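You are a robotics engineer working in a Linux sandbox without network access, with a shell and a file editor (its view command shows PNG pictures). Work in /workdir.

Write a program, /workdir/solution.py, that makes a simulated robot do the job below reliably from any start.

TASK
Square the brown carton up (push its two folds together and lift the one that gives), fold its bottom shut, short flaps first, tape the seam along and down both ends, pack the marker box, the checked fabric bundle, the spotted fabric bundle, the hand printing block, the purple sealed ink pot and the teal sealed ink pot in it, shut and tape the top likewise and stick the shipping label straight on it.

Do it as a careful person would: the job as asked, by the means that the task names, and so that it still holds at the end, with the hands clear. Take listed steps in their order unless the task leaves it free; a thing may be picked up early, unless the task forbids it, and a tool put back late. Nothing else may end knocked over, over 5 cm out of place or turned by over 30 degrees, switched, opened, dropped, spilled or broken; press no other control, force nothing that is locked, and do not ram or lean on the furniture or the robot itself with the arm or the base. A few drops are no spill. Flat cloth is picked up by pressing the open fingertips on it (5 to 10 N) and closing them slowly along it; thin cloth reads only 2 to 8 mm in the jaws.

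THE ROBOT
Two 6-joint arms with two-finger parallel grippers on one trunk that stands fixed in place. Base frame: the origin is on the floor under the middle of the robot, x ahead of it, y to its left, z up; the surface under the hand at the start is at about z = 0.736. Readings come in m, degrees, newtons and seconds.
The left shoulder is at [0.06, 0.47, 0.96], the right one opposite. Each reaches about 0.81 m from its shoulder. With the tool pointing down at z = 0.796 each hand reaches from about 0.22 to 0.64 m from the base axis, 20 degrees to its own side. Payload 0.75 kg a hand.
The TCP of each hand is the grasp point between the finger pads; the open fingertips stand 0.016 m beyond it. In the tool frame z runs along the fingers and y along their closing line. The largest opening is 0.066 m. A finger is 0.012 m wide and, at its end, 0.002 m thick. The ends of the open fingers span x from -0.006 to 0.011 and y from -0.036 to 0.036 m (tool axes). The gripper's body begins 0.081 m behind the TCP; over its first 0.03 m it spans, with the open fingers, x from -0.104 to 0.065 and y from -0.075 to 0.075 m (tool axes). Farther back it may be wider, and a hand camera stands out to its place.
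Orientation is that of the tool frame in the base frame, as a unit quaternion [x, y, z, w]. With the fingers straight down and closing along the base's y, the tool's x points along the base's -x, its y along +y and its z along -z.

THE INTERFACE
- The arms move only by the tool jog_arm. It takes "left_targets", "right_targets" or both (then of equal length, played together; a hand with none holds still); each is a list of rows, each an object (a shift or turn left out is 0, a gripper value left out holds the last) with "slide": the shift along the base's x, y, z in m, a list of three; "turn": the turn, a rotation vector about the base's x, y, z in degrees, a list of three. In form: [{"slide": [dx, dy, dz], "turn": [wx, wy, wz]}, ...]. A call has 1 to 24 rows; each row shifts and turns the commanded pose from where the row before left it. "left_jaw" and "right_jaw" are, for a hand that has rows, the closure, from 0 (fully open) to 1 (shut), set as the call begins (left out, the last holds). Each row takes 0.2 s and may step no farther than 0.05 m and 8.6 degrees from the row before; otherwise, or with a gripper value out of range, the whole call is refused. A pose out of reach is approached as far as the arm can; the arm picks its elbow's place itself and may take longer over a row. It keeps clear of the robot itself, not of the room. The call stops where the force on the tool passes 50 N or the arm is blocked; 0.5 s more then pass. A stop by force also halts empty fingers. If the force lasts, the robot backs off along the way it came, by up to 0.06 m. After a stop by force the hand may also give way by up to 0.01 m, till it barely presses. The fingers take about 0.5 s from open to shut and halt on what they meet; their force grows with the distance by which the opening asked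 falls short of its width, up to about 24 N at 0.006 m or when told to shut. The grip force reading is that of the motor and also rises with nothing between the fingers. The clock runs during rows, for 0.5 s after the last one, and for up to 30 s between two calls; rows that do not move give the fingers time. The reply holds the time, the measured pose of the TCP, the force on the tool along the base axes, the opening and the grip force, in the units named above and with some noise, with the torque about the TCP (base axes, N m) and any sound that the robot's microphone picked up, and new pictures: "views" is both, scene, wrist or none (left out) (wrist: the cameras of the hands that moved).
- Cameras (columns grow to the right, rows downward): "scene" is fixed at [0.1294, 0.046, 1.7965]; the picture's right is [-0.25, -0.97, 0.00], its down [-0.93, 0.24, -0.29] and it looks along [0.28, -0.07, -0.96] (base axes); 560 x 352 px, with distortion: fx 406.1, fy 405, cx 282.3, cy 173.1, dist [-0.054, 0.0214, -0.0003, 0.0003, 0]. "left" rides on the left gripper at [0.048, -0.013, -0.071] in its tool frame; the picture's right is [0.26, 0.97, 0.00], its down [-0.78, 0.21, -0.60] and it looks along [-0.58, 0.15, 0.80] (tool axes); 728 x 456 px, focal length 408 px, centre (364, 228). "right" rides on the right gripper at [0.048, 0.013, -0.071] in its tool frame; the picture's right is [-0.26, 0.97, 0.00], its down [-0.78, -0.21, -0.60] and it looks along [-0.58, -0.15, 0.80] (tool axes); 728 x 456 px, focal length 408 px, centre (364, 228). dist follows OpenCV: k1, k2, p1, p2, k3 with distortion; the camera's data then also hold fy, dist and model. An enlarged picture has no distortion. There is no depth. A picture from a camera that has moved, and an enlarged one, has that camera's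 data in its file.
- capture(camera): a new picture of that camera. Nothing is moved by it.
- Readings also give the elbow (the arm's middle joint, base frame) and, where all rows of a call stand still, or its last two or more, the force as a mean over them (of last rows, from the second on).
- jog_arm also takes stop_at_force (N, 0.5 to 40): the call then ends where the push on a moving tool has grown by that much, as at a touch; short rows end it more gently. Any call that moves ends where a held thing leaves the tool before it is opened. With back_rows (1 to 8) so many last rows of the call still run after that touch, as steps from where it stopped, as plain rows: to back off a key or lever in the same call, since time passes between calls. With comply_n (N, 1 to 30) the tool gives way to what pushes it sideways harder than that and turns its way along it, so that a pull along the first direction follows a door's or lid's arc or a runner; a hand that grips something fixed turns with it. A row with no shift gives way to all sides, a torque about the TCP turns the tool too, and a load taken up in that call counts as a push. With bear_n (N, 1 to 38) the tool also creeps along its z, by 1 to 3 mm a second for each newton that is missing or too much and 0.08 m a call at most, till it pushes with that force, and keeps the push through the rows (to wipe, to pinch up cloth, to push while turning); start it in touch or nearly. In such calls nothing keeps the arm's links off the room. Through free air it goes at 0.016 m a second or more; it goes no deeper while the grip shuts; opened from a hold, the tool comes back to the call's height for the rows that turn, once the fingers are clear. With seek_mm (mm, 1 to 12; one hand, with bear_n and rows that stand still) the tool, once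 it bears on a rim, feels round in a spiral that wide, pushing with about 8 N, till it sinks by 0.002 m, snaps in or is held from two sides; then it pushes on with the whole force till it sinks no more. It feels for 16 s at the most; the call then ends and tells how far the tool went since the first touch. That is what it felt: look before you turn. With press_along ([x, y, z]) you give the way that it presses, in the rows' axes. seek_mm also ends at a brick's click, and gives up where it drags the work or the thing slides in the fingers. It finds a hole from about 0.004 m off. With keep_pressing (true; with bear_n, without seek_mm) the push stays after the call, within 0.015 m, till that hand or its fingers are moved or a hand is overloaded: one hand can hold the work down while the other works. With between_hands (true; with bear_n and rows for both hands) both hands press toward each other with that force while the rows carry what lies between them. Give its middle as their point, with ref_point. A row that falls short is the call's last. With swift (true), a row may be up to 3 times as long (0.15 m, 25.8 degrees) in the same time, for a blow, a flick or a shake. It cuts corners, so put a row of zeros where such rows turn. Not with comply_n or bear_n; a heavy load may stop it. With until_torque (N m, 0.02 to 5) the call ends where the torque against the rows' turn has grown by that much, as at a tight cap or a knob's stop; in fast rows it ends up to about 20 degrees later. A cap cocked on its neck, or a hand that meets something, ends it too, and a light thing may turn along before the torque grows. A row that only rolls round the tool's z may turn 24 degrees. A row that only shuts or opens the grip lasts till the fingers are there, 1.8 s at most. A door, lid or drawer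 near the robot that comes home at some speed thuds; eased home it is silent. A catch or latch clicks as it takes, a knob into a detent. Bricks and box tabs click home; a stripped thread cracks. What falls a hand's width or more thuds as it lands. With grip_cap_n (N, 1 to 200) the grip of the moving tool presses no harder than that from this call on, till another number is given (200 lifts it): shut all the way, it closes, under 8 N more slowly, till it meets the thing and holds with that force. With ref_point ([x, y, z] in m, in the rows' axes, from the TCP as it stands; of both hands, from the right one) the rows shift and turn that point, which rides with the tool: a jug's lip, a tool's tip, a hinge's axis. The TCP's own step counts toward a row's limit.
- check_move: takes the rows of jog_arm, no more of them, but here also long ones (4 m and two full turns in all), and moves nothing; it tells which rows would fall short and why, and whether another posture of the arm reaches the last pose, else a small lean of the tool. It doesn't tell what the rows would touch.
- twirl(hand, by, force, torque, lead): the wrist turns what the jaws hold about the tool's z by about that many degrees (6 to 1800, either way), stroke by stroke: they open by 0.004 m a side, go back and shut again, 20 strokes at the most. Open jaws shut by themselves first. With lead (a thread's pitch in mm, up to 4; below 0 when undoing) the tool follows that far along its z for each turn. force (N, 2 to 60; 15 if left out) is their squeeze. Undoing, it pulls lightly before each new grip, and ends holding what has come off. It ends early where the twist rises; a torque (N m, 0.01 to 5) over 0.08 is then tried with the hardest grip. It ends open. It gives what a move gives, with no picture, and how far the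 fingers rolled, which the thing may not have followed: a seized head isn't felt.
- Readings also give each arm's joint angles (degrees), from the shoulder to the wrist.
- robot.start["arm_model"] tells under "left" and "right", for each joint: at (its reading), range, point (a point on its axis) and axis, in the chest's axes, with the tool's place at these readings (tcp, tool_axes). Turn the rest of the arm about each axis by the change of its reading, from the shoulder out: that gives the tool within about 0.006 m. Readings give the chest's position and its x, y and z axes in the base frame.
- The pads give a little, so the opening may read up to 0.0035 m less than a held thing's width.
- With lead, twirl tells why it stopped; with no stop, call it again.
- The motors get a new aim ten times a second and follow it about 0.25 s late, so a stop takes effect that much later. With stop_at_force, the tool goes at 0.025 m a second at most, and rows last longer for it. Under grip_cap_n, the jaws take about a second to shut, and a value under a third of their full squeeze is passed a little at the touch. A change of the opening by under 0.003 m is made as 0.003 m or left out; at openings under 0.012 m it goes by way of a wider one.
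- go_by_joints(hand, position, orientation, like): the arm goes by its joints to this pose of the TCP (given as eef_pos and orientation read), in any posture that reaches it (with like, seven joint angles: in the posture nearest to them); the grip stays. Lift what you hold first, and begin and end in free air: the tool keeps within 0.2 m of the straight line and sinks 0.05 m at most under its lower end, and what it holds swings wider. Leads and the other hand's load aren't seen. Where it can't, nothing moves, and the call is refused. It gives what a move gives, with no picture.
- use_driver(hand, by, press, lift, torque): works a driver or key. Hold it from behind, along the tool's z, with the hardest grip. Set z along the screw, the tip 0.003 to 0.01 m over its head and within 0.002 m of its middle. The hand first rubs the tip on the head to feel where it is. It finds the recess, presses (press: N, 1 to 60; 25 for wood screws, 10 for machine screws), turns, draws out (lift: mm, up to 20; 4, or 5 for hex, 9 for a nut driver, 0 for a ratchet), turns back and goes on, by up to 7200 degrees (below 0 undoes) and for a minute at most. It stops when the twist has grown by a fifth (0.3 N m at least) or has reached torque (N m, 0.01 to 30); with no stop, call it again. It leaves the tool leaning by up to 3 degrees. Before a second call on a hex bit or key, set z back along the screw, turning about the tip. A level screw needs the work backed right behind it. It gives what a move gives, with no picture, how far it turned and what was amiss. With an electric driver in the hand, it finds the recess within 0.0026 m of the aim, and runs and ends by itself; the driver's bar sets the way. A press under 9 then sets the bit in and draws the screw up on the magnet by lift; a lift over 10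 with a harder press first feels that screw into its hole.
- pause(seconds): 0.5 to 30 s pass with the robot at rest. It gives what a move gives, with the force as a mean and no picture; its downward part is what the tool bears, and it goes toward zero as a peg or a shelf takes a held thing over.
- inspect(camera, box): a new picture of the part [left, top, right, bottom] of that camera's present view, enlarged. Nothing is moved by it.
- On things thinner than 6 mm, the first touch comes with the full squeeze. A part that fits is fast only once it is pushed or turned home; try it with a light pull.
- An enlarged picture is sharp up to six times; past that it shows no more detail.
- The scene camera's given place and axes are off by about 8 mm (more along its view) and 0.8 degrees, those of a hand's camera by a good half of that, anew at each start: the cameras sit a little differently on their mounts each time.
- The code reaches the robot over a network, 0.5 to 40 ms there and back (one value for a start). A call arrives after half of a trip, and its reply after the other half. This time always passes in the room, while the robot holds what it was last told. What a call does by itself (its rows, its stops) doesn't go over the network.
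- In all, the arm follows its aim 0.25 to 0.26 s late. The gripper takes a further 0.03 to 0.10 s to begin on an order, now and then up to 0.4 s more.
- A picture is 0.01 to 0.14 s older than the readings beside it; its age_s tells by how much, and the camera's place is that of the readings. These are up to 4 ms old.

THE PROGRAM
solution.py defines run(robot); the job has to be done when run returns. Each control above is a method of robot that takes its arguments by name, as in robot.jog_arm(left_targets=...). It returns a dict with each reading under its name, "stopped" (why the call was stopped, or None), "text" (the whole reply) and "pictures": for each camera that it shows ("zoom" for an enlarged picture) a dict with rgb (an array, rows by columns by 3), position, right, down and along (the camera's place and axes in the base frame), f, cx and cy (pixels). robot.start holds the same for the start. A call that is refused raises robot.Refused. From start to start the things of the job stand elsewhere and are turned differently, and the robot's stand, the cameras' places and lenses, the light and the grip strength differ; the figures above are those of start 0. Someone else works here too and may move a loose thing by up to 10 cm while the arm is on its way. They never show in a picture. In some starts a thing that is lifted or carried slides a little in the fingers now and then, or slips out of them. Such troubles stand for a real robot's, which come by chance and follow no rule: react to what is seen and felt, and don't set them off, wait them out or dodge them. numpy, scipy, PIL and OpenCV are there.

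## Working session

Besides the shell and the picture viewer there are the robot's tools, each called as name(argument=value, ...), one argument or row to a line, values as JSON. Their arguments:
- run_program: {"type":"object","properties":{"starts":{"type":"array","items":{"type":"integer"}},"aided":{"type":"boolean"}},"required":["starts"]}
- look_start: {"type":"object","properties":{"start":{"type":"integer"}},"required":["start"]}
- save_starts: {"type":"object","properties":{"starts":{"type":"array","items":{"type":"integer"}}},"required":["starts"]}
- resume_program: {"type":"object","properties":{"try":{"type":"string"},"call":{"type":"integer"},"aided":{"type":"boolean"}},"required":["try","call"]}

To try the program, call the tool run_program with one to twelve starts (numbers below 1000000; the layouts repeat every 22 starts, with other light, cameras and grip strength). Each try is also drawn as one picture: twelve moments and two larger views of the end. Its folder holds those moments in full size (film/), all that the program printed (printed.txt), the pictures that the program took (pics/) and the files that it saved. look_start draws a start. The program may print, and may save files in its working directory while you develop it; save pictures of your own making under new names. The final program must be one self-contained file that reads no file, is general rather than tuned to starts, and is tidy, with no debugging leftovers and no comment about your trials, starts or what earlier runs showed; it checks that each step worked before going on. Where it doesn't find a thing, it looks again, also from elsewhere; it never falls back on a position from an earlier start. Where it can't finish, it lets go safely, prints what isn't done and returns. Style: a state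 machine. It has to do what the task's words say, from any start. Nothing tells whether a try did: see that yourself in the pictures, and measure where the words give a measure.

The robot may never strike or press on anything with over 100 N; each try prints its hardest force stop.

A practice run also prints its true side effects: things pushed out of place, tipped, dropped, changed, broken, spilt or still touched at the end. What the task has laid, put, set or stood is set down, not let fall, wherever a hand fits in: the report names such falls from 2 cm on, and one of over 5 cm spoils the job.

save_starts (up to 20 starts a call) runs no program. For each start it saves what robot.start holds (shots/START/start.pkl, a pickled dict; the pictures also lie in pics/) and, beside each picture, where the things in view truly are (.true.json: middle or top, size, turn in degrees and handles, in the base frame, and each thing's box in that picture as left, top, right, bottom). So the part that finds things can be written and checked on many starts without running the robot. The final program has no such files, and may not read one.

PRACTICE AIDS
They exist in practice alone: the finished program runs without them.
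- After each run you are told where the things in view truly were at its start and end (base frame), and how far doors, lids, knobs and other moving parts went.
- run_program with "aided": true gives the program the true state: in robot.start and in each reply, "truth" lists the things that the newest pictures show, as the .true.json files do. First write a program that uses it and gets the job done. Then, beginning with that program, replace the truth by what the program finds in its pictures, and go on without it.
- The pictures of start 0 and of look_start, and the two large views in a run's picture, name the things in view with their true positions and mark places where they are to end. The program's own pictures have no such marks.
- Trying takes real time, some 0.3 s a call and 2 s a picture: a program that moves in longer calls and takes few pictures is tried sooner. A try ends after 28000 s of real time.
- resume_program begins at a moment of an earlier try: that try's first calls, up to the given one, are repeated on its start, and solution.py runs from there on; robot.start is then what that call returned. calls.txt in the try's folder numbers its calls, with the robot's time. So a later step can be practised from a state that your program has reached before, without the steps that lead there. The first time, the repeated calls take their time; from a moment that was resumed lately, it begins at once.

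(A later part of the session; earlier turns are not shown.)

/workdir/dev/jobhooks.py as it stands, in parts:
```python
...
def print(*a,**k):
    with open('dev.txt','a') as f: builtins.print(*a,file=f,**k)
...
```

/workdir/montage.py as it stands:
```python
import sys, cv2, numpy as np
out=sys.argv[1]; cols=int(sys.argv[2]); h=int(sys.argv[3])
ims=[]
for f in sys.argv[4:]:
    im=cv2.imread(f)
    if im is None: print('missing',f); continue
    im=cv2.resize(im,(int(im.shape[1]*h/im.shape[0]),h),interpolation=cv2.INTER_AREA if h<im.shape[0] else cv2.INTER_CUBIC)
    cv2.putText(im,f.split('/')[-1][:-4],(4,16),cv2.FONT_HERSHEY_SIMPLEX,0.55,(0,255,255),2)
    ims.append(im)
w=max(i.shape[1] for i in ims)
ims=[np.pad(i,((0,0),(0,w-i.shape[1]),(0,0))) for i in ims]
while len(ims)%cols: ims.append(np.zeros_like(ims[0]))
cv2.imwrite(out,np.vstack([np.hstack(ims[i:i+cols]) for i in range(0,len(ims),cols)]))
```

```bash
cd /workdir && ls runs/176_start105/pics | tail; f=$(ls runs/176_start105/pics/*zoom.png | tail -1); g=$(ls runs/176_start105/pics/*left.png | tail -1); h=$(ls runs/176_start105/pics/*right.png | tail -1); python3 montage.py tmp/m.png 2 520 $f $g $h; sed -n 92,330p src/20_rig.py
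```

```text
192_zoom.json
192_zoom.png
193_left.json
193_left.png
194_right.json
194_right.png
195_scene.json
195_scene.png
    FRICTION = vec(0.1, 0.2, 0.16, 0.1, 0.2, 0.19), vec(0, 0.083, 0.079, 0.2, 0.064, 0)
    STIFFNESS = vec(73, 220, 260, 57, 100, 9.5)

    def __init__(self, name, side):
        self.name, self.side = name, side
        self.error = np.zeros(12)
        self.push_point, self.jaw, self.parked = TIP, WIDE, READY
        self.reading = self.read_q = self.opening = self.tint = self.table = None
        self.aim = self.goal_q = self.push = self.twist = self.trim = self.strain = self.driven = None

    def read(self, reply):
        name = self.name
        self.reading = Pose(np.array(reply[name + "_eef_pos"], float),
                            Rotation.from_quat(reply[name + "_orientation"]).as_matrix())
        coarse = np.delete(reply[name + "_joint angles"], 2)
        fine = joints_for(self.side, self.reading, coarse)[0]
        self.read_q = fine if abs(coarse[4]) > 8 else np.r_[fine[:3], coarse[3:]]
        self.opening = reply[name + "_opening"]

    @property
    def q(self):
        return self.read_q + self.error[:6]

    @property
    def pose(self):
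        return tool_pose(self.side, self.q)

    @property
    def goal(self):
        return tool_pose(self.side, self.goal_q)

    @property
    def holds(self):
        return self.jaw == SHUT and self.opening > 0.0012

    def rest(self):
        """Take note that the robot now aims at the pose where the arm stands."""
        self.aim, self.goal_q = self.reading, self.q
        self.strain = np.zeros(6)
        self.relax()

    def relax(self, push=(0, 0, 0)):
        """From the next move on, press with nothing but the given force."""
        self.push, self.twist, self.trim, self.driven = vec(*push), np.zeros(3), np.zeros(6), np.zeros(6)

    def correct(self, gain):
        """Trim the aim by what the joints now miss their goal."""
        miss = self.goal_q - self.q
        wanting = np.abs(miss) > vec(0.06, 0.08, 0.08, 0.25, 0.2, 0.4)
        self.trim = np.clip(self.trim + gain * miss * wanting, -3, 3)
        self.driven = np.where(wanting, np.sign(miss), self.driven)

    def levers(self, q):
        tool, axes, points = linkage(self.side, q)
        return np.cross(axes, tool.at(*self.push_point) - points)

    def lag(self):
        return self.goal.at(*self.push_point) - self.pose.at(*self.push_point)

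    def give(self, direction):
        """How far the hand yields along a direction for each newton."""
        return float(((self.levers(self.goal_q) @ direction) ** 2 / self.STIFFNESS).sum())

    def aims(self, track):
        """The poses to command so that the joints follow a track in spite of sag, friction and the push wanted."""
        torques = self.levers(track[-1]) @ self.push + linkage(self.side, track[-1])[1] @ self.twist
        strains = np.linspace(self.strain, self.trim + np.degrees(torques / self.STIFFNESS), len(track) + 1)
        aims = []
        for q, strain in zip(track, strains[1:]):
            self.driven = np.clip(self.driven + (q - self.goal_q) / 0.1, -1, 1)
            self.goal_q, self.strain = q, strain
            load = weight_torques(self.side, q)
            lead = (self.FRICTION[0] + self.FRICTION[1] * np.abs(load)) * self.driven - self.SAG[0] - self.SAG[1] * load
            aims.append(tool_pose(self.side, q - self.error[:6] + lead + strain))
        return aims

    def row_to(self, aim):
        row = {"slide": (aim.p - self.aim.p).tolist(), "turn": turn_of(aim.R @ self.aim.R.T).tolist()}
        self.aim = aim
        return row


def steps_between(a, b, slide, turn):
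    return math.ceil(max(norm(b.p - a.p) / slide, norm(turn_of(b.R @ a.R.T)) / turn, 1e-9))


def subdivided(paths, slide, turn):
    """Paths of equal length, given from their starts, in steps that are small enough and keep time."""
    steps = {arm: [] for arm in paths}
    for leg in range(1, len(next(iter(paths.values())))):
        count = max(steps_between(path[leg - 1], path[leg], slide, turn) for path in paths.values())
        for arm, path in paths.items():
            steps[arm] += [path[leg - 1].toward(path[leg], step / count) for step in range(1, count + 1)]
    return steps


def evened(tracks, most=7):
    """Joint tracks of equal length, given from their starts, with more steps where a joint would turn fast."""
    jumps = np.max([np.abs(np.diff(track, axis=0)).max(1) for track in tracks.values()], axis=0)
    return {arm: [q for a, b, jump in zip(track, track[1:], jumps) for q in np.linspace(a, b, int(jump / most) + 2)[1:]]
            for arm, track in tracks.items()}


class Rig:
    """The robot, moved and seen in true coordinates."""

    ROW_TIME, MAX_ROWS, MAX_SLIDE, MAX_TURN = 0.2, 24, 0.049, 8.5

    def __init__(self, robot):
        self.robot = robot
        self.left, self.right = self.arms = Arm("left", 1), Arm("right", -1)
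        self.scene_error, self.scene_tint = np.zeros(6), None
        self.scene_picture = robot.start["pictures"]["scene"]
        self.reply, self.sounds, self.longest_slide = None, Counter(), self.MAX_SLIDE
        self.note(robot.start)
        view = self.view_of(self.scene_picture)
        for arm in self.arms:
            arm.rest()
            if hidden(view, [WORKING_PLACE], arm_pieces(arm.side, READY)) > 0.04:
                arm.parked = FOLDED

    def note(self, reply):
        self.sounds.update((reply.get("heard") or "").split(", "))
        if "left_eef_pos" in reply:
            self.reply = reply
            for arm in self.arms:
                arm.read(reply)

    def call(self, control, **arguments):
        try:
            reply = getattr(self.robot, control)(**arguments)
        except self.robot.Refused as refusal:
            raise Trouble(f"{control} was refused: {refusal}") from refusal
        self.note(reply)
        return reply

    def drive(self, arms, control, **arguments):
        """A call that moves arms. If it fails, they are left aiming at where they stand; after a stop, both are,
        and the next moves are gentle."""
        try:
            reply = self.call(control, **arguments)
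            if reply["stopped"]:
                arms, self.longest_slide = self.arms, 0.007
                raise Trouble(reply["stopped"])
            if "out of reach" in reply["text"]:
                raise Trouble("a pose was out of reach")
        except Trouble:
            for arm in arms:
                arm.rest()
            raise

    def go_by_joints(self, arm, q):
        """Go to a posture through free air; afterwards the robot's aim is known exactly."""
        arm.aim = arm.aims([q])[0]
        self.drive([arm], "go_by_joints", hand=arm.name, position=arm.aim.p.tolist(), like=np.insert(q, 2, 0).tolist(),
                   orientation=Rotation.from_matrix(arm.aim.R).as_quat().tolist())

    def cross(self, arm, track, **options):
        """Play a joint track in free air; where the wrist passes through straight, only going by joints works."""
        track = np.vstack([arm.goal_q, track])
        bend = track[:, 4] * np.sign(track[-1, 4])
        if bend.min() < 0:
            before = max(np.flatnonzero(bend < -12), default=0)
            after = min(np.flatnonzero(bend > 12), default=len(track) - 1)
            self.play({arm: track[:before + 1]}, **options)
            self.go_by_joints(arm, track[after])
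            track = track[after:]
        self.play({arm: track}, **options)

    def play(self, tracks, jaws=None, **options):
        """Play joint tracks of equal length, a row for each entry; `jaws` gives openings."""
        for arm in tracks.keys() & (jaws or {}):
            arm.jaw, options[arm.name + "_jaw"] = jaws[arm], 1 - jaws[arm] / WIDE
        aims = subdivided({arm: [arm.aim] + arm.aims(track) for arm, track in tracks.items()},
                          self.longest_slide, self.MAX_TURN)
        self.longest_slide = min(1.2 * self.longest_slide, self.MAX_SLIDE)
        length = len(next(iter(aims.values())))
        for part in np.array_split(np.arange(length), math.ceil(length / self.MAX_ROWS)):
            rows = {arm.name + "_targets": [arm.row_to(aims[arm][i]) for i in part] for arm in tracks}
            self.drive(tracks, "jog_arm", **rows, **options)

    def pace(self, speed):
        """The shift and the turn of a row at a speed."""
        return speed * self.ROW_TIME, float(np.clip(speed * self.ROW_TIME * 230, 2, 7))

    def move(self, paths, speed=0.15, **options):
        """Take each hand straight to a pose, or through a list of poses; all hands keep step."""
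        paths = {arm: [arm.goal] + ([path] if isinstance(path, Pose) else list(path)) for arm, path in paths.items()}
        tracks = {arm: [arm.goal_q] for arm in paths}
        for arm, poses in subdivided(paths, *self.pace(speed)).items():
            for pose in poses:
                q, margin = joints_for(arm.side, pose, tracks[arm][-1])
                if margin < 0:
                    raise Trouble(f"the {arm.name} hand cannot reach {np.round(pose.p, 2)}")
                tracks[arm].append(q)
        self.play(evened(tracks), **options)

    def swing(self, postures, speed=0.2, **options):
        """Take each arm to a posture by even turns of its joints."""
        rows = 1
        for arm, q in postures.items():
            if (q < JOINT_RANGE[:, 0]).any() or (q > JOINT_RANGE[:, 1]).any() or q[2] < 20:
                raise Trouble(f"the {arm.name} arm cannot take the posture {np.round(q)}")
            if arm.goal_q[1] < -60 and q is not READY:
                self.swing({arm: READY})
            if q[4] * arm.goal_q[4] < 0:
                straight = arm.goal_q + (q - arm.goal_q) * arm.goal_q[4] / (arm.goal_q[4] - q[4])
                bent = vec(0, 0, 0, 0, math.copysign(12, q[4]), 0)
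                self.swing({arm: straight - bent}, speed, **options)
                self.go_by_joints(arm, straight + bent)
            way = {arm: [tool_pose(arm.side, q) for q in np.linspace(arm.goal_q, q, 3)]}
            rows = max(rows, len(subdivided(way, *self.pace(speed))[arm]), math.ceil(np.abs(q - arm.goal_q).max() / 8))
        self.play({arm: np.linspace(arm.goal_q, q, rows + 1)[1:] for arm, q in postures.items()}, **options)

    def park(self, *arms):
        """Take arms out of the way, and out of the scene camera's sight."""
        for arm in arms:
            arm.relax()
        self.swing(dict.fromkeys(arms, READY))
        for arm in arms:
            if (arm.parked != READY).any():
                self.swing({arm: arm.parked})

    def hold(self, *arms, rows=1, **options):
        self.play({arm: [arm.goal_q] * rows for arm in arms}, **options)

    def grip(self, openings, **options):
        self.hold(*openings, rows=3, jaws=openings, **options)

    def settle(self, *arms, within=0.0012, tries=3, gain=0.85):
        """Trim the aim of hands that stand in free air until they are where they were sent."""
        for _ in range(tries):
            off = [arm for arm in arms if norm(arm.lag()) > within]
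            if not off:
                return
            for arm in off:
                arm.correct(gain)
            self.hold(*off)
```

View /workdir/tmp/m.png

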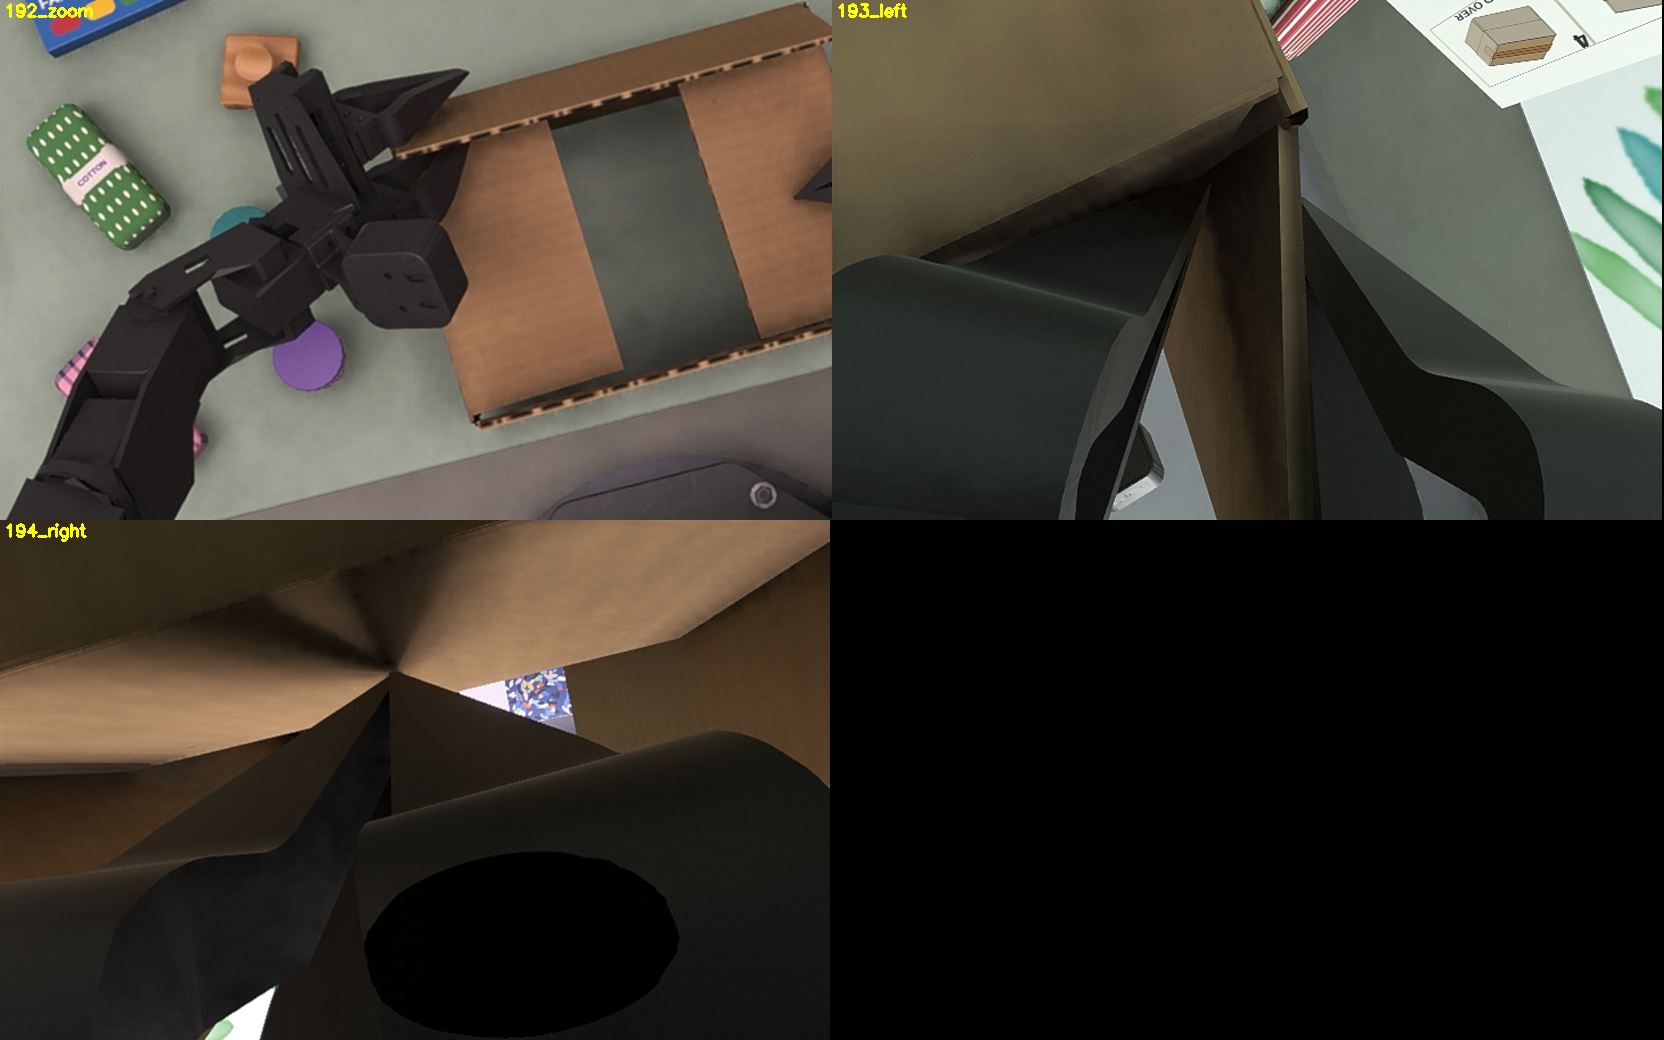

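```bash
cd /workdir && cat > solution.py <<'EOF'
def run(robot):
    s = robot.start
    print({k: v for k, v in s.items() if k.startswith("left_") and "elbow" not in k})
    robot.inspect(camera="scene", box=[190, 150, 330, 260])
    r = robot.capture(camera="left")
    r = robot.capture(camera="scene")
    for t in r.get("truth", []):
        if "carton" in str(t.get("name")) and ("left" in t["name"] or "back" in t["name"]):
            print({k: v for k, v in t.items() if k in ("name", "pivot", "now", "axis")})
EOF
cat dev/jobhooks.py; cat dev/sum.sh; cat dev/tr.py
```

```text
import pickle, glob, traceback
np.set_printoptions(precision=4,suppress=True,linewidth=200)
LOG=[]; RESUME=None; STOP=None; SNAPS=(); BASE=[0]
import builtins
def print(*a,**k):
    with open('dev.txt','a') as f: builtins.print(*a,file=f,**k)
def N(): return BASE[0]+len(LOG)
_call=Rig.call
def _logged(self,control,**kw):
    try: r=_call(self,control,**kw)
    except Trouble:
        LOG.append(dict(n=N()+1,name=control,kw=kw,r={},pics={})); raise
    LOG.append(dict(n=N()+1,name=control,kw=kw,goal={a.name:a.goal_q for a in self.arms},q={a.name:a.q for a in self.arms},push={a.name:a.push for a in self.arms},
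        r={k:v for k,v in r.items() if k!='pictures'},pics={k:{a:b for a,b in v.items() if a!='rgb'} for k,v in (r.get('pictures') or {}).items()}))
    if r.get('stopped'): print(N(),'STOPPED',r['stopped'][:100])
    for line in r.get('text','').split('\n'):
        if ('heard' in line and 'rip' not in line and 'snap' not in line) or 'short' in line: print(N(),'NOTE',line[:170])
    return r
Rig.call=_logged
VIEWS={}
_view=Rig.view_of
def _viewed(self,picture,arm=None):
    v=_view(self,picture,arm)
    if picture is not self.scene_picture and v.tint is not None:
        VIEWS[N()]=dict(pic={k:x for k,x in picture.items() if k!='rgb'},png=cv2.imencode('.png',v.rgb)[1],pose=tuple(v.pose),tint=v.tint,cam=arm.name if arm else 'zoom')
    return v
Rig.view_of=_viewed
LASTFIT=[None]; _fit=fit
def fit(*a,**k): LASTFIT[0]=_fit(*a,**k); return LASTFIT[0]
_sc=tape_contrast
def tape_contrast(*a):
    c=_sc(*a); print(f'      contrast {c.min():.2f} {np.median(c):.2f}'); return c
_cb=change_between
def change_between(*a):
    c=_cb(*a); print(f'      change {c:.2f}'); return c
def truths():
    for e in LOG[::-1]:
        if e['r'].get('truth'): return e['r']['truth']
    return []
def truth(name):
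    for e in LOG[::-1]:
        for t in e['r'].get('truth') or []:
            if t['name']==name: return t
def wall():
    w=[x['now'] if 'back' not in x['name'] else 180-x['now'] for x in truths() if x['name'].endswith('wall')]; return w[0] if w else None
def flapstate(): return ' '.join(f"{x['name'].split()[2][0]}{x['name'].split()[3][0]}{x['now']:.0f}" for x in truths() if 'flap' in x['name'] and abs(x['now'])>2.5 and abs(x['now']-90)>0.7)
def cstat(job,tag=''):
    t=truth('brown carton'); c=job.carton
    if not t: return
    mine=min((c.pose.at(*(s*(HALF_WIDE*heading(c.corner-90)+X*BOARD/2)+UP*(c.rim-WALL/2))) for s in (1,-1)),key=lambda p:norm(p-t['centre']))
    print(f"   {N()} {tag} seen {c.pose.p[:2].round(3)} {bearing(c.pose.R[:,1])-90:.0f} th {c.corner:.0f}/{wall() and round(wall())} err {np.round((mine-t['centre'])*1000)} {wrap(bearing(c.pose.R[:,1])-t['yaw'],180):.1f} t{t['tilt']} {flapstate()}")
def show(job,tag,*arms):
    for a in arms or job.rig.arms:
        print(f'   {N()} {tag} {a.name[0]}',a.q.round(),'e',np.round((a.pose.p-a.goal.p)*1000,1),'F',np.round(job.rig.reply[a.name+'_ft_force']),'op',round(a.opening*1000,1))
def snap(job,name,centre=None,radius=0.24):
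    v=job.rig.overlook(np.asarray(job.carton.middle if centre is None else centre,float),radius); cv2.imwrite(f's{N():03d}_{name}.png',v.rgb[:,:,::-1]); return v
def wsnap(job,name,arm):
    v=job.rig.look(arm); cv2.imwrite(f's{N():03d}_{name}.png',v.rgb[:,:,::-1]); return v
def lab(job,tag,arm=None):
    if arm: wsnap(job,'lw_'+tag,arm)
    B=job.label_place if job.right.goal.p[1]>-0.25 or tag=='done' else job.label.pose
    snap(job,'l_'+tag,B.p,0.12); t=truth('shipping label')
    if t: print('  ',N(),tag,np.round(B.local(t['centre'])*1000),round(wrap(t['yaw']+90-B.yaw,180)),t['tilt'],np.round((np.array(t['foot_top_z'])-B.p[2])*1000),'op',job.right.opening,'e',np.round((job.right.pose.p-job.right.goal.p)@B.R*1000))
def drawn(v,pieces,col=(0,255,255)):
    im=v.rgb.copy(); cv2.drawContours(im,cv2.findContours(outline(v,pieces),1,2)[0],-1,col,1); return im
class _P(pickle.Pickler):
    def persistent_id(s,o):
        if o is ROBOT: return 'ROBOT'
        if isinstance(o,type) and globals().get(o.__name__) is o and o is not Counter: return o.__name__
class _U(pickle.Unpickler):
    def persistent_load(s,n): return globals()[n]
class DevJob(Job):
    def step(self,state):
        name=state.__name__; self.count=getattr(self,'count',Counter()); key=f'{name}{self.count[name] or ""}'
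        with open(f'state_{key}.pkl','wb') as f: _P(f).dump((N(),name,self.__dict__))
        self.count[name]+=1
        print(f'== {N()} {key} t={self.rig.reply["clock"]:.0f} k={self.crease_strength:.2f}')
        if STOP and (key in STOP.split() or 'review' in key and 'REVIEW' in STOP): return None
        after=super().step(state)
        if SNAPS=='all' or name in SNAPS or after is None:
            if self.carton: snap(self,key); print('      ',flapstate())
        return after
    def see_carton(self,*a,**k):
        try: return super().see_carton(*a,**k)
        finally: cstat(self)
    def see_lying_carton(self,*a,**k):
        try: return super().see_lying_carton(*a,**k)
        finally: cstat(self)
    def see_flat_carton(self,*a,**k):
        try: return super().see_flat_carton(*a,**k)
        finally: cstat(self)
    def check_carton(self,view,pieces):
        region=outline(view,pieces); print(f'      card {share(view,CARD,region):.2f} hid {hidden(view,pieces,view.arms):.2f} table {share(view,("table",),region):.3f}',end=''); super().check_carton(view,pieces)
    def hidden_share(self,v,thing,pose):
        h=super().hidden_share(v,thing,pose)
        if h>0.1: print(f'    {thing.name[:6]} hidden {h:.2f}')
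        return h
    def pick_up_gun(self):
        try: return super().pick_up_gun()
        finally:
            d=VIEWS[max(VIEWS)]
            if d['cam']=='right': print('   red',round(View(dict(d['pic'],rgb=cv2.imdecode(d['png'],1)),None,d['tint']).painted('red').mean(),2))
    def see_gun_in_hand(self):
        super().see_gun_in_hand(); t=truth('red tape gun')
        if t: print('   gun err',np.round((self.right.pose.then(self.gun_in_hand).local(t['centre'])-(-0.1415,0.0505,-0.002))*1000),t['tilt'])
    def confirm(self,thing,v,*a):
        p=thing.refine([v],thing.pose)
        ts=[t for t in truths() if t['name'][-7:]==thing.name[-7:]]; t=min(ts,key=lambda t:norm(t['centre']-p.p),default=None); off=vec(-0.1415,0.0505,0)*(thing.name=='tape gun')
        if t: print('   ',thing.name[:6],'scene',((thing.pose.local(t['centre'])-off)*1000).round()[:2],round(wrap(thing.pose.yaw-t['yaw'],90)),'hand',((p.local(t['centre'])-off)*1000).round()[:2],round(wrap(p.yaw-t['yaw'],90)),f'sh {share(v,thing.colours,outline(v,thing.at(p))):.2f}')
        return super().confirm(thing,v,*a)
    def confirm_carton(self,*a):
        try: super().confirm_carton(*a)
        finally: print('    cc',(LASTFIT[0]*(1000,1000,1)).round(1))
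    def see_label_in_hand(self):
        try: return super().see_label_in_hand()
        finally: print('    lh',(LASTFIT[0]*(1000,1000,1)).round(1))
    def check_label(self):
        try: return super().check_label()
        finally: lab(self,'done')
    def stow_good(self):
        after=super().stow_good(); self.rig.overlook(self.carton.middle,0.2)
        print('    in:',*[f"{t['name'][:4]} {(self.carton.pose.local(t['centre'])*1000).round()} {t.get('tilt')}" for t in truths() if 'carton' not in t['name'] and np.abs(self.carton.pose.local(t['centre'])).max()<0.12],flapstate())
        return after
    def lay_tape(self,*a):
        n=N(); s=self.rig.sounds['snap']
        try: super().lay_tape(*a)
        finally: print(f'   {a[0]} rips {self.rips[a[0]]} snaps {self.rig.sounds["snap"]-s} calls {N()-n}',(self.carton.lid.local(self.right.pose.at(*self.gun_in_hand.p))*1000).round())
    def stands_at(self,site,*a):
        print(f'      site off {norm(level(self.carton.pose.p-site.p))*1000:.0f} {self.carton.pose.yaw-site.yaw:.0f}'); return super().stands_at(site,*a)
    def press_lid(self,arm):
        try: super().press_lid(arm)
        finally: print(f'      lid {arm.name[0]} lag',(arm.lag()*1000).round())
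    def feel_table(self,poses):
        t=self.table; super().feel_table(poses); print(f"   table seen {t:.4f} felt {self.left.table:.4f} {self.right.table:.4f} edge {self.edge.p[0]:.3f} {self.edge.yaw:.0f}")
def run(robot):
    global ROBOT,RESUME
    ROBOT=robot
    try:
        if RESUME:
            if isinstance(RESUME,list):
                def off(r):
                    d=_U(open(f'/workdir/runs/{r[0]}/state_{r[1]}.pkl','rb')).load()[2]['rig'].reply
                    return sum(norm(np.subtract(d[k],robot.start[k])) for k in ('left_eef_pos','right_eef_pos'))+0.0005*abs(d['clock']-robot.start['clock'])
                RESUME=min(RESUME,key=off); print(RESUME)
            job=DevJob.__new__(DevJob)
            BASE[0],name,d=_U(open(f'/workdir/runs/{RESUME[0]}/state_{RESUME[1]}.pkl','rb')).load(); d.setdefault('levered',name in ('carry_over','fold_front','fold_back')); d['gun'].pieces=tape_gun().pieces; job.__dict__.update(d)
            if 'patch' in globals(): patch(job)
            state=getattr(job,RESUME[2] if len(RESUME)>2 else name)
            while state: state=job.step(state)
        else: job=DevJob(robot); job.run()
        with open('state_end.pkl','wb') as f: _P(f).dump((N(),'end',job.__dict__))
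        print('end',N())
    except Exception: print(traceback.format_exc()[-900:])
    finally: pickle.dump(LOG,open('log.pkl','wb')); pickle.dump(VIEWS,open('views.pkl','wb'))
#!/bin/bash
# sum.sh run : troubles of each start
for d in /workdir/runs/$1_start*; do echo "-- ${d##*start}"; grep -nE '^[a-z_]+: |NOTE|Traceback|Error|done' $d/dev.txt | cut -c1-${2:-120}; done
exec(open('/workdir/dev/lib.py').read())
class U(pickle.Unpickler):
    def persistent_load(s,n): return globals().get(n)
def state(run,st,key):
    n,name,d=U(open(f'{rundir(run,st)}/state_{key}.pkl','rb')).load(); j=Job.__new__(Job); j.__dict__.update(d); j.n=n; return j
def trace(run,st,key,count,hands='lr',skip=0,frame=None):
    j=state(run,st,key); S=frame or j.carton.pose; L=[e for e in getlog(run,st) if j.n+skip<e['n']<=j.n+skip+count]
    for e in L:
        if 'q' not in e or e['name'] in('inspect','capture'): continue
        s=f"{e['n']}"
        for n,side in (('left',1),('right',-1)):
            if n[0] not in hands: continue
            P,G=tool_pose(side,e['q'][n]),tool_pose(side,e['goal'][n]); i=lambda v:' '.join(str(int(round(x))) for x in v)
            s+=f" | {n[0]} tip {i(S.local(P.at(*TIP))*1000)} e {i((P.at(*TIP)-G.at(*TIP))@S.R*1000)} rot {i(turn_of(P.R@G.R.T)@S.R)} push {i(e['push'][n]@S.R)} F {i(-np.array(e['r'][n+'_ft_force'])@S.R)} op {e['r'][n+'_opening']*1000:.1f}"
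        print(s,e['r'].get('heard') or '')
if __name__=='__main__' and len(sys.argv)>1:
    a=sys.argv; trace(int(a[1]),int(a[2]),a[3],int(a[4]),*(a[5:6] or ['lr']),*map(int,a[6:7]))
```

resume_program(
  try="175_start105",
  call=150,
  aided=true,
)

```text
start 105: the program ran to its end; ended at 210 s after 3 calls; force stops 0; side effects: kit carton back bottom is still touched; kit carton left bottom is still touched; picture: runs/177_start105/film.png
truly, at the start (base frame, m): brown carton middle [0.421, -0.04, 0.736], turned -84.0 degrees; marker box middle [0.666, 0.229, 0.744], turned -85.0 degrees; brown carton inside top [0.377, -0.045, 0.823], turned -84.0 degrees; checked fabric bundle middle [0.398, 0.3, 0.75], turned -62.0 degrees; spotted fabric bundle middle [0.549, 0.275, 0.75], turned -67.0 degrees; hand printing block middle [0.58, 0.154, 0.756], turned -113.0 degrees; sealed ink pot middle [0.391, 0.181, 0.755], turned -66.0 degrees; sealed ink pot middle [0.472, 0.196, 0.755], turned -102.0 degrees; shipping label middle [0.41, -0.586, 0.809], turned -67.0 degrees; brown carton left wall middle [0.418, -0.005, 0.743], turned to 2.0 degrees (shut 90.0, open 0.0); brown carton left top flap middle [0.507, 0.004, 0.743], turned to 0.0 degrees (shut 90.0, open 0.0); brown carton left bottom flap middle [0.328, -0.015, 0.743], turned to 0.0 degrees (shut 90.0, open 0.0); brown carton front bottom flap middle [0.328, -0.051, 0.736], turned to 0.0 degrees (shut 90.0, open 0.0); brown carton front top flap middle [0.515, -0.03, 0.736], turned to 0.0 degrees (shut 90.0, open 0.0); brown carton back bottom flap middle [0.347, -0.22, 0.746], turned to 0.0 degrees (shut 90.0, open 0.0); brown carton back wall middle [0.44, -0.209, 0.746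], turned to 178.0 degrees (shut 90.0, open 0.0)
truly, at the end (base frame, m): brown carton middle [0.299, -0.031, 0.871], turned -94.0 degrees; marker box middle [0.666, 0.229, 0.744], turned -85.0 degrees; brown carton inside top [0.385, -0.037, 0.915], turned -94.0 degrees; checked fabric bundle middle [0.398, 0.3, 0.75], turned -62.0 degrees; spotted fabric bundle middle [0.549, 0.275, 0.75], turned -67.0 degrees; hand printing block middle [0.58, 0.154, 0.756], turned -113.0 degrees; sealed ink pot middle [0.391, 0.181, 0.755], turned -66.0 degrees; sealed ink pot middle [0.472, 0.196, 0.755], turned -102.0 degrees; shipping label middle [0.41, -0.586, 0.809], turned -67.0 degrees; brown carton back bottom flap middle [0.472, -0.049, 0.964], turned to -0.4 degrees (shut 90.0, open 0.0); brown carton left bottom flap middle [0.389, 0.039, 0.926], turned to 78.6 degrees (shut 90.0, open 0.0); brown carton back wall middle [0.471, -0.049, 0.871], turned to 92.4 degrees (shut 90.0, open 0.0); brown carton left wall middle [0.393, 0.081, 0.871], turned to 87.6 degrees (shut 90.0, open 0.0); brown carton back top flap middle [0.471, -0.049, 0.777], turned to 0.8 degrees (shut 90.0, open 0.0); brown carton front bottom flap middle [0.298, -0.031, 0.964], turned to -0.7 degrees (shut 90.0, open 0.0); brown carton right bottom flap middle [0.377, -0.163, 0.961], turned to -1.4 degrees (shut 90.0, open 0.0)
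truly, parts that move: brown carton left wall turns from 90 (shut) to 0 (open) degrees: 2 at the start, 2 to 135 on the way, 87.6 at the end; brown carton left top flap turns from 90 (shut) to 0 (open) degrees: 0 at the start, -1.2 to 0.2 on the way, -1.2 at the end; brown carton left bottom flap turns from 90 (shut) to 0 (open) degrees: 0 at the start, 0 to 90.8 on the way, 78.6 at the end; brown carton front bottom flap turns from 90 (shut) to 0 (open) degrees: 0 at the start, -1.4 to 1.1 on the way, -0.7 at the end; brown carton front top flap turns from 90 (shut) to 0 (open) degrees: 0 at the start, 0 to 1.4 on the way, 1 at the end; brown carton back bottom flap turns from 90 (shut) to 0 (open) degrees: 0 at the start, -9.4 to 2.3 on the way, -0.4 at the end; brown carton back wall turns from 90 (shut) to 0 (open) degrees: 178 at the start, 45 to 178 on the way, 92.4 at the end; brown carton back top flap turns from 90 (shut) to 0 (open) degrees: 0 at the start, -0.6 to 1 on the way, 0.8 at the end
{'left_eef_pos': [0.4713, 0.0273, 0.9295], 'left_orientation': [0.659, 0.609, -0.32, 0.303], 'left_ft_force': [-2.7, 2.5, -0.1], 'left_ft_torque': [-0.05, -0.06, 0.2], 'left_opening': 0.0024, 'left_grip_force': 32.6, 'left_joint angles': [34.1, 37.5, 0.0, 74.0, -121.8, -53.4, 89.0]}
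{'name': 'brown carton back bottom flap', 'axis': [-0.06, -1.0, 0.0], 'pivot': [0.471, -0.049, 0.921], 'now': -0.4}
{'name': 'brown carton left bottom flap', 'axis': [0.99, -0.11, 0.0], 'pivot': [0.393, 0.081, 0.917], 'now': 78.6}
{'name': 'brown carton back wall', 'axis': [0.0, 0.0, 1.0], 'pivot': [0.462, -0.169, 0.871], 'now': 92.4}
{'name': 'brown carton left wall', 'axis': [0.0, 0.0, 1.0], 'pivot': [0.477, 0.071, 0.871], 'now': 87.6}
{'name': 'brown carton back top flap', 'axis': [0.06, 1.0, 0.0], 'pivot': [0.471, -0.049, 0.82], 'now': 0.8}
{'name': 'brown carton left top flap', 'axis': [-0.99, 0.11, 0.0], 'pivot': [0.393, 0.081, 0.824], 'now': -1.2}
```

resume_program(
  try="175_start105",
  call=159,
  aided=true,
)

```text
start 105: the program ran to its end; ended at 224 s after 3 calls; force stops 0; side effects: kit carton back bottom is still touched; kit carton right bottom is still touched; kit carton left bottom is still touched; picture: runs/178_start105/film.png
truly, at the start (base frame, m): brown carton middle [0.421, -0.04, 0.736], turned -84.0 degrees; marker box middle [0.666, 0.229, 0.744], turned -85.0 degrees; brown carton inside top [0.377, -0.045, 0.823], turned -84.0 degrees; checked fabric bundle middle [0.398, 0.3, 0.75], turned -62.0 degrees; spotted fabric bundle middle [0.549, 0.275, 0.75], turned -67.0 degrees; hand printing block middle [0.58, 0.154, 0.756], turned -113.0 degrees; sealed ink pot middle [0.391, 0.181, 0.755], turned -66.0 degrees; sealed ink pot middle [0.472, 0.196, 0.755], turned -102.0 degrees; shipping label middle [0.41, -0.586, 0.809], turned -67.0 degrees; brown carton left wall middle [0.418, -0.005, 0.743], turned to 2.0 degrees (shut 90.0, open 0.0); brown carton left top flap middle [0.507, 0.004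, 0.743], turned to 0.0 degrees (shut 90.0, open 0.0); brown carton left bottom flap middle [0.328, -0.015, 0.743], turned to 0.0 degrees (shut 90.0, open 0.0); brown carton front bottom flap middle [0.328, -0.051, 0.736], turned to 0.0 degrees (shut 90.0, open 0.0); brown carton front top flap middle [0.515, -0.03, 0.736], turned to 0.0 degrees (shut 90.0, open 0.0); brown carton back bottom flap middle [0.347, -0.22, 0.746], turned to 0.0 degrees (shut 90.0, open 0.0); brown carton back wall middle [0.44, -0.209, 0.746], turned to 178.0 degrees (shut 90.0, open 0.0)
truly, at the end (base frame, m): brown carton middle [0.3, -0.028, 0.871], turned -94.0 degrees; marker box middle [0.666, 0.229, 0.744], turned -85.0 degrees; brown carton inside top [0.386, -0.034, 0.915], turned -94.0 degrees; checked fabric bundle middle [0.398, 0.3, 0.75], turned -62.0 degrees; spotted fabric bundle middle [0.549, 0.275, 0.75], turned -67.0 degrees; hand printing block middle [0.58, 0.154, 0.756], turned -113.0 degrees; sealed ink pot middle [0.391, 0.181, 0.755], turned -66.0 degrees; sealed ink pot middle [0.472, 0.196, 0.755], turned -102.0 degrees; shipping label middle [0.41, -0.586, 0.809], turned -67.0 degrees; brown carton right bottom flap middle [0.382, -0.117, 0.927], turned to 76.7 degrees (shut 90.0, open 0.0); brown carton right wall middle [0.377, -0.159, 0.871], turned to 87.5 degrees (shut 90.0, open 0.0); brown carton back bottom flap middle [0.473, -0.047, 0.964], turned to -0.8 degrees (shut 90.0, open 0.0); brown carton left bottom flap middle [0.39, 0.042, 0.926], turned to 78.6 degrees (shut 90.0, open 0.0); brown carton back wall middle [0.472, -0.047, 0.871], turned to 92.5 degrees (shut 90.0, open 0.0); brown carton front bottom flap middle [0.299, -0.028, 0.964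], turned to -1.5 degrees (shut 90.0, open 0.0); brown carton left wall middle [0.395, 0.084, 0.871], turned to 87.5 degrees (shut 90.0, open 0.0)
truly, parts that move: brown carton left wall turns from 90 (shut) to 0 (open) degrees: 2 at the start, 2 to 87.6 on the way, 87.5 at the end; brown carton left top flap turns from 90 (shut) to 0 (open) degrees: 0 at the start, 0 to 0 on the way, 0 at the end; brown carton left bottom flap turns from 90 (shut) to 0 (open) degrees: 0 at the start, 0 to 78.7 on the way, 78.6 at the end; brown carton front bottom flap turns from 90 (shut) to 0 (open) degrees: 0 at the start, -1.6 to 0 on the way, -1.5 at the end; brown carton front top flap turns from 90 (shut) to 0 (open) degrees: 0 at the start, 0 to 0 on the way, 0 at the end; brown carton back bottom flap turns from 90 (shut) to 0 (open) degrees: 0 at the start, -0.8 to 0 on the way, -0.8 at the end; brown carton back wall turns from 90 (shut) to 0 (open) degrees: 178 at the start, 92.4 to 178 on the way, 92.5 at the end; brown carton back top flap turns from 90 (shut) to 0 (open) degrees: 0.8 at the start, 0.8 to 0.8 on the way, 0.8 at the end
{'left_eef_pos': [0.4731, 0.0291, 0.9294], 'left_orientation': [0.658, 0.611, -0.319, 0.303], 'left_ft_force': [-3.7, 4.2, -0.1], 'left_ft_torque': [-0.05, -0.03, 0.11], 'left_opening': 0.0026, 'left_grip_force': 32.6, 'left_joint angles': [33.9, 37.5, 0.0, 74.0, -121.9, -53.4, 89.2]}
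{'name': 'brown carton back bottom flap', 'axis': [-0.07, -1.0, 0.0], 'pivot': [0.472, -0.047, 0.921], 'now': -0.8}
{'name': 'brown carton left bottom flap', 'axis': [0.99, -0.12, 0.0], 'pivot': [0.395, 0.084, 0.917], 'now': 78.6}
{'name': 'brown carton back wall', 'axis': [0.0, 0.0, 1.0], 'pivot': [0.462, -0.167, 0.871], 'now': 92.5}
{'name': 'brown carton left wall', 'axis': [0.0, 0.0, 1.0], 'pivot': [0.479, 0.072, 0.871], 'now': 87.5}
```

resume_program(
  try="175_start105",
  call=160,
  aided=true,
)

```text
start 105: the program ran to its end; ended at 226 s after 3 calls; force stops 0; side effects: kit carton back bottom is still touched; kit carton right bottom is still touched; kit carton left bottom is still touched; picture: runs/179_start105/film.png
truly, at the start (base frame, m): brown carton middle [0.421, -0.04, 0.736], turned -84.0 degrees; marker box middle [0.666, 0.229, 0.744], turned -85.0 degrees; brown carton inside top [0.377, -0.045, 0.823], turned -84.0 degrees; checked fabric bundle middle [0.398, 0.3, 0.75], turned -62.0 degrees; spotted fabric bundle middle [0.549, 0.275, 0.75], turned -67.0 degrees; hand printing block middle [0.58, 0.154, 0.756], turned -113.0 degrees; sealed ink pot middle [0.391, 0.181, 0.755], turned -66.0 degrees; sealed ink pot middle [0.472, 0.196, 0.755], turned -102.0 degrees; shipping label middle [0.41, -0.586, 0.809], turned -67.0 degrees; brown carton left wall middle [0.418, -0.005, 0.743], turned to 2.0 degrees (shut 90.0, open 0.0); brown carton left top flap middle [0.507, 0.004, 0.743], turned to 0.0 degrees (shut 90.0, open 0.0); brown carton left bottom flap middle [0.328, -0.015, 0.743], turned to 0.0 degrees (shut 90.0, open 0.0); brown carton front bottom flap middle [0.328, -0.051, 0.736],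 turned to 0.0 degrees (shut 90.0, open 0.0); brown carton front top flap middle [0.515, -0.03, 0.736], turned to 0.0 degrees (shut 90.0, open 0.0); brown carton back bottom flap middle [0.347, -0.22, 0.746], turned to 0.0 degrees (shut 90.0, open 0.0); brown carton back wall middle [0.44, -0.209, 0.746], turned to 178.0 degrees (shut 90.0, open 0.0)
truly, at the end (base frame, m): brown carton middle [0.301, -0.029, 0.871], turned -95.0 degrees; marker box middle [0.666, 0.229, 0.744], turned -85.0 degrees; brown carton inside top [0.387, -0.037, 0.915], turned -95.0 degrees; checked fabric bundle middle [0.398, 0.3, 0.75], turned -62.0 degrees; spotted fabric bundle middle [0.549, 0.275, 0.75], turned -67.0 degrees; hand printing block middle [0.58, 0.154, 0.756], turned -113.0 degrees; sealed ink pot middle [0.391, 0.181, 0.755], turned -66.0 degrees; sealed ink pot middle [0.472, 0.196, 0.755], turned -102.0 degrees; shipping label middle [0.41, -0.586, 0.809], turned -67.0 degrees; brown carton right bottom flap middle [0.38, -0.115, 0.926], turned to 77.7 degrees (shut 90.0, open 0.0); brown carton right wall middle [0.376, -0.157, 0.871], turned to 90.7 degrees (shut 90.0, open 0.0); brown carton left bottom flap middle [0.396, 0.043, 0.921], turned to 84.7 degrees (shut 90.0, open 0.0); brown carton back bottom flap middle [0.463, -0.041, 0.963], turned to 15.3 degrees (shut 90.0, open 0.0); brown carton back wall middle [0.474, -0.042, 0.871], turned to 89.3 degrees (shut 90.0, open 0.0); brown carton left wall middle [0.399, 0.086, 0.871], turned to 90.7 degrees (shut 90.0, open 0.0); brown carton front bottom flap middle [0.3, -0.029, 0.964], turned to -1.5 degrees (shut 90.0, open 0.0)
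truly, parts that move: brown carton left wall turns from 90 (shut) to 0 (open) degrees: 2 at the start, 2 to 90.7 on the way, 90.7 at the end; brown carton left top flap turns from 90 (shut) to 0 (open) degrees: 0 at the start, 0 to 0 on the way, 0 at the end; brown carton left bottom flap turns from 90 (shut) to 0 (open) degrees: 0 at the start, 0 to 84.7 on the way, 84.7 at the end; brown carton front bottom flap turns from 90 (shut) to 0 (open) degrees: 0 at the start, -1.5 to 0 on the way, -1.5 at the end; brown carton front top flap turns from 90 (shut) to 0 (open) degrees: 0 at the start, 0 to 0 on the way, 0 at the end; brown carton back bottom flap turns from 90 (shut) to 0 (open) degrees: 0 at the start, -0.8 to 15.3 on the way, 15.3 at the end; brown carton back wall turns from 90 (shut) to 0 (open) degrees: 178 at the start, 89.3 to 178 on the way, 89.3 at the end; brown carton right bottom flap turns from 90 (shut) to 0 (open) degrees: 76.7 at the start, 76.7 to 77.7 on the way, 77.7 at the end
{'left_eef_pos': [0.4691, 0.033, 0.9303], 'left_orientation': [0.705, 0.536, -0.213, 0.412], 'left_ft_force': [8.6, -1.2, 3.6], 'left_ft_torque': [-0.76, 1.02, -0.54], 'left_opening': 0.0032, 'left_grip_force': 32.6, 'left_joint angles': [35.9, 31.0, 0.0, 87.3, -111.3, -37.9, 61.8]}
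{'name': 'brown carton left bottom flap', 'axis': [1.0, -0.08, 0.0], 'pivot': [0.399, 0.086, 0.917], 'now': 84.7}
{'name': 'brown carton back bottom flap', 'axis': [-0.09, -1.0, 0.0], 'pivot': [0.474, -0.042, 0.921], 'now': 15.3}
{'name': 'brown carton back wall', 'axis': [0.0, 0.0, 1.0], 'pivot': [0.461, -0.162, 0.871], 'now': 89.3}
{'name': 'brown carton left wall', 'axis': [0.0, 0.0, 1.0], 'pivot': [0.484, 0.077, 0.871], 'now': 90.7}
```

resume_program(
  try="175_start105",
  call=170,
  aided=true,
)

```text
start 105: the program ran to its end; ended at 247 s after 3 calls; force stops 0; side effects: kit carton left bottom is still touched; kit carton back bottom is still touched; picture: runs/180_start105/film.png
truly, at the start (base frame, m): brown carton middle [0.421, -0.04, 0.736], turned -84.0 degrees; marker box middle [0.666, 0.229, 0.744], turned -85.0 degrees; brown carton inside top [0.377, -0.045, 0.823], turned -84.0 degrees; checked fabric bundle middle [0.398, 0.3, 0.75], turned -62.0 degrees; spotted fabric bundle middle [0.549, 0.275, 0.75], turned -67.0 degrees; hand printing block middle [0.58, 0.154, 0.756], turned -113.0 degrees; sealed ink pot middle [0.391, 0.181, 0.755], turned -66.0 degrees; sealed ink pot middle [0.472, 0.196, 0.755], turned -102.0 degrees; shipping label middle [0.41, -0.586, 0.809], turned -67.0 degrees; brown carton left wall middle [0.418, -0.005, 0.743], turned to 2.0 degrees (shut 90.0, open 0.0); brown carton left top flap middle [0.507, 0.004, 0.743], turned to 0.0 degrees (shut 90.0, open 0.0); brown carton left bottom flap middle [0.328, -0.015, 0.743], turned to 0.0 degrees (shut 90.0, open 0.0); brown carton front bottom flap middle [0.328, -0.051, 0.736], turned to 0.0 degrees (shut 90.0, open 0.0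); brown carton front top flap middle [0.515, -0.03, 0.736], turned to 0.0 degrees (shut 90.0, open 0.0); brown carton back bottom flap middle [0.347, -0.22, 0.746], turned to 0.0 degrees (shut 90.0, open 0.0); brown carton back wall middle [0.44, -0.209, 0.746], turned to 178.0 degrees (shut 90.0, open 0.0)
truly, at the end (base frame, m): brown carton middle [0.301, 0.042, 0.88], turned -93.0 degrees; marker box middle [0.666, 0.229, 0.744], turned -85.0 degrees; brown carton inside top [0.371, 0.036, 0.949], turned -93.0 degrees; checked fabric bundle middle [0.398, 0.3, 0.75], turned -62.0 degrees; spotted fabric bundle middle [0.549, 0.275, 0.75], turned -67.0 degrees; hand printing block middle [0.58, 0.154, 0.756], turned -113.0 degrees; sealed ink pot middle [0.392, 0.186, 0.755], turned -66.0 degrees; shipping label middle [0.41, -0.586, 0.809], turned -67.0 degrees; brown carton back bottom flap middle [0.431, 0.029, 1.018], turned to 11.9 degrees (shut 90.0, open 0.0); brown carton left bottom flap middle [0.374, 0.114, 0.956], turned to 85.6 degrees (shut 90.0, open 0.0); brown carton back wall middle [0.467, 0.029, 0.932], turned to 90.6 degrees (shut 90.0, open 0.0); brown carton left wall middle [0.391, 0.157, 0.91], turned to 89.4 degrees (shut 90.0, open 0.0); brown carton back top flap middle [0.496, 0.03, 0.842], turned to -1.3 degrees (shut 90.0, open 0.0); brown carton right bottom flap middle [0.364, -0.044, 0.955], turned to 80.6 degrees (shut 90.0, open 0.0); brown carton front bottom flap middle [0.273, 0.041, 0.97], turned to -1.4 degrees (shut 90.0, open 0.0); brown carton right wall middle [0.377, -0.086, 0.902], turned to 89.4 degrees (shut 90.0, open 0.0)
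truly, parts that move: brown carton left wall turns from 90 (shut) to 0 (open) degrees: 2 at the start, 2 to 92.1 on the way, 89.4 at the end; brown carton left top flap turns from 90 (shut) to 0 (open) degrees: 0 at the start, 0 to 0 on the way, 0 at the end; brown carton left bottom flap turns from 90 (shut) to 0 (open) degrees: 0 at the start, 0 to 89.6 on the way, 85.6 at the end; brown carton front bottom flap turns from 90 (shut) to 0 (open) degrees: 0 at the start, -1.5 to 0 on the way, -1.4 at the end; brown carton front top flap turns from 90 (shut) to 0 (open) degrees: 0 at the start, 0 to 0 on the way, 0 at the end; brown carton back bottom flap turns from 90 (shut) to 0 (open) degrees: 0 at the start, 0 to 43.4 on the way, 11.9 at the end; brown carton back wall turns from 90 (shut) to 0 (open) degrees: 178 at the start, 87.9 to 178 on the way, 90.6 at the end; brown carton right bottom flap turns from 90 (shut) to 0 (open) degrees: 80.3 at the start, 80.3 to 84.6 on the way, 80.6 at the end
{'left_eef_pos': [0.4583, 0.1036, 0.9949], 'left_orientation': [0.714, 0.521, -0.195, 0.425], 'left_ft_force': [1.5, -0.8, -8.1], 'left_ft_torque': [0.01, -0.24, 0.33], 'left_opening': 0.0355, 'left_grip_force': 0.2, 'left_joint angles': [29.3, 17.0, 0.0, 97.0, -115.3, -43.8, 60.8]}
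{'name': 'brown carton back bottom flap', 'axis': [-0.06, -1.0, -0.03], 'pivot': [0.452, 0.029, 0.98], 'now': 11.9}
{'name': 'brown carton left bottom flap', 'axis': [0.95, -0.07, 0.29], 'pivot': [0.378, 0.157, 0.954], 'now': 85.6}
{'name': 'brown carton back wall', 'axis': [-0.3, -0.01, 0.96], 'pivot': [0.458, -0.09, 0.927], 'now': 90.6}
{'name': 'brown carton left wall', 'axis': [-0.3, -0.01, 0.96], 'pivot': [0.472, 0.149, 0.935], 'now': 89.4}
{'name': 'brown carton back top flap', 'axis': [0.06, 1.0, 0.03], 'pivot': [0.482, 0.03, 0.883], 'now': -1.3}
```

```bash
cd /workdir && cp tmp/solution_175.py solution.py && L=""; for r in 177 179 180; do L="$L $(ls runs/${r}_start105/pics/*zoom.png | tail -1) $(ls runs/${r}_start105/pics/*left.png | tail -1)"; done; python3 montage.py tmp/m.png 2 440 $L
```

```text
(no output)
```

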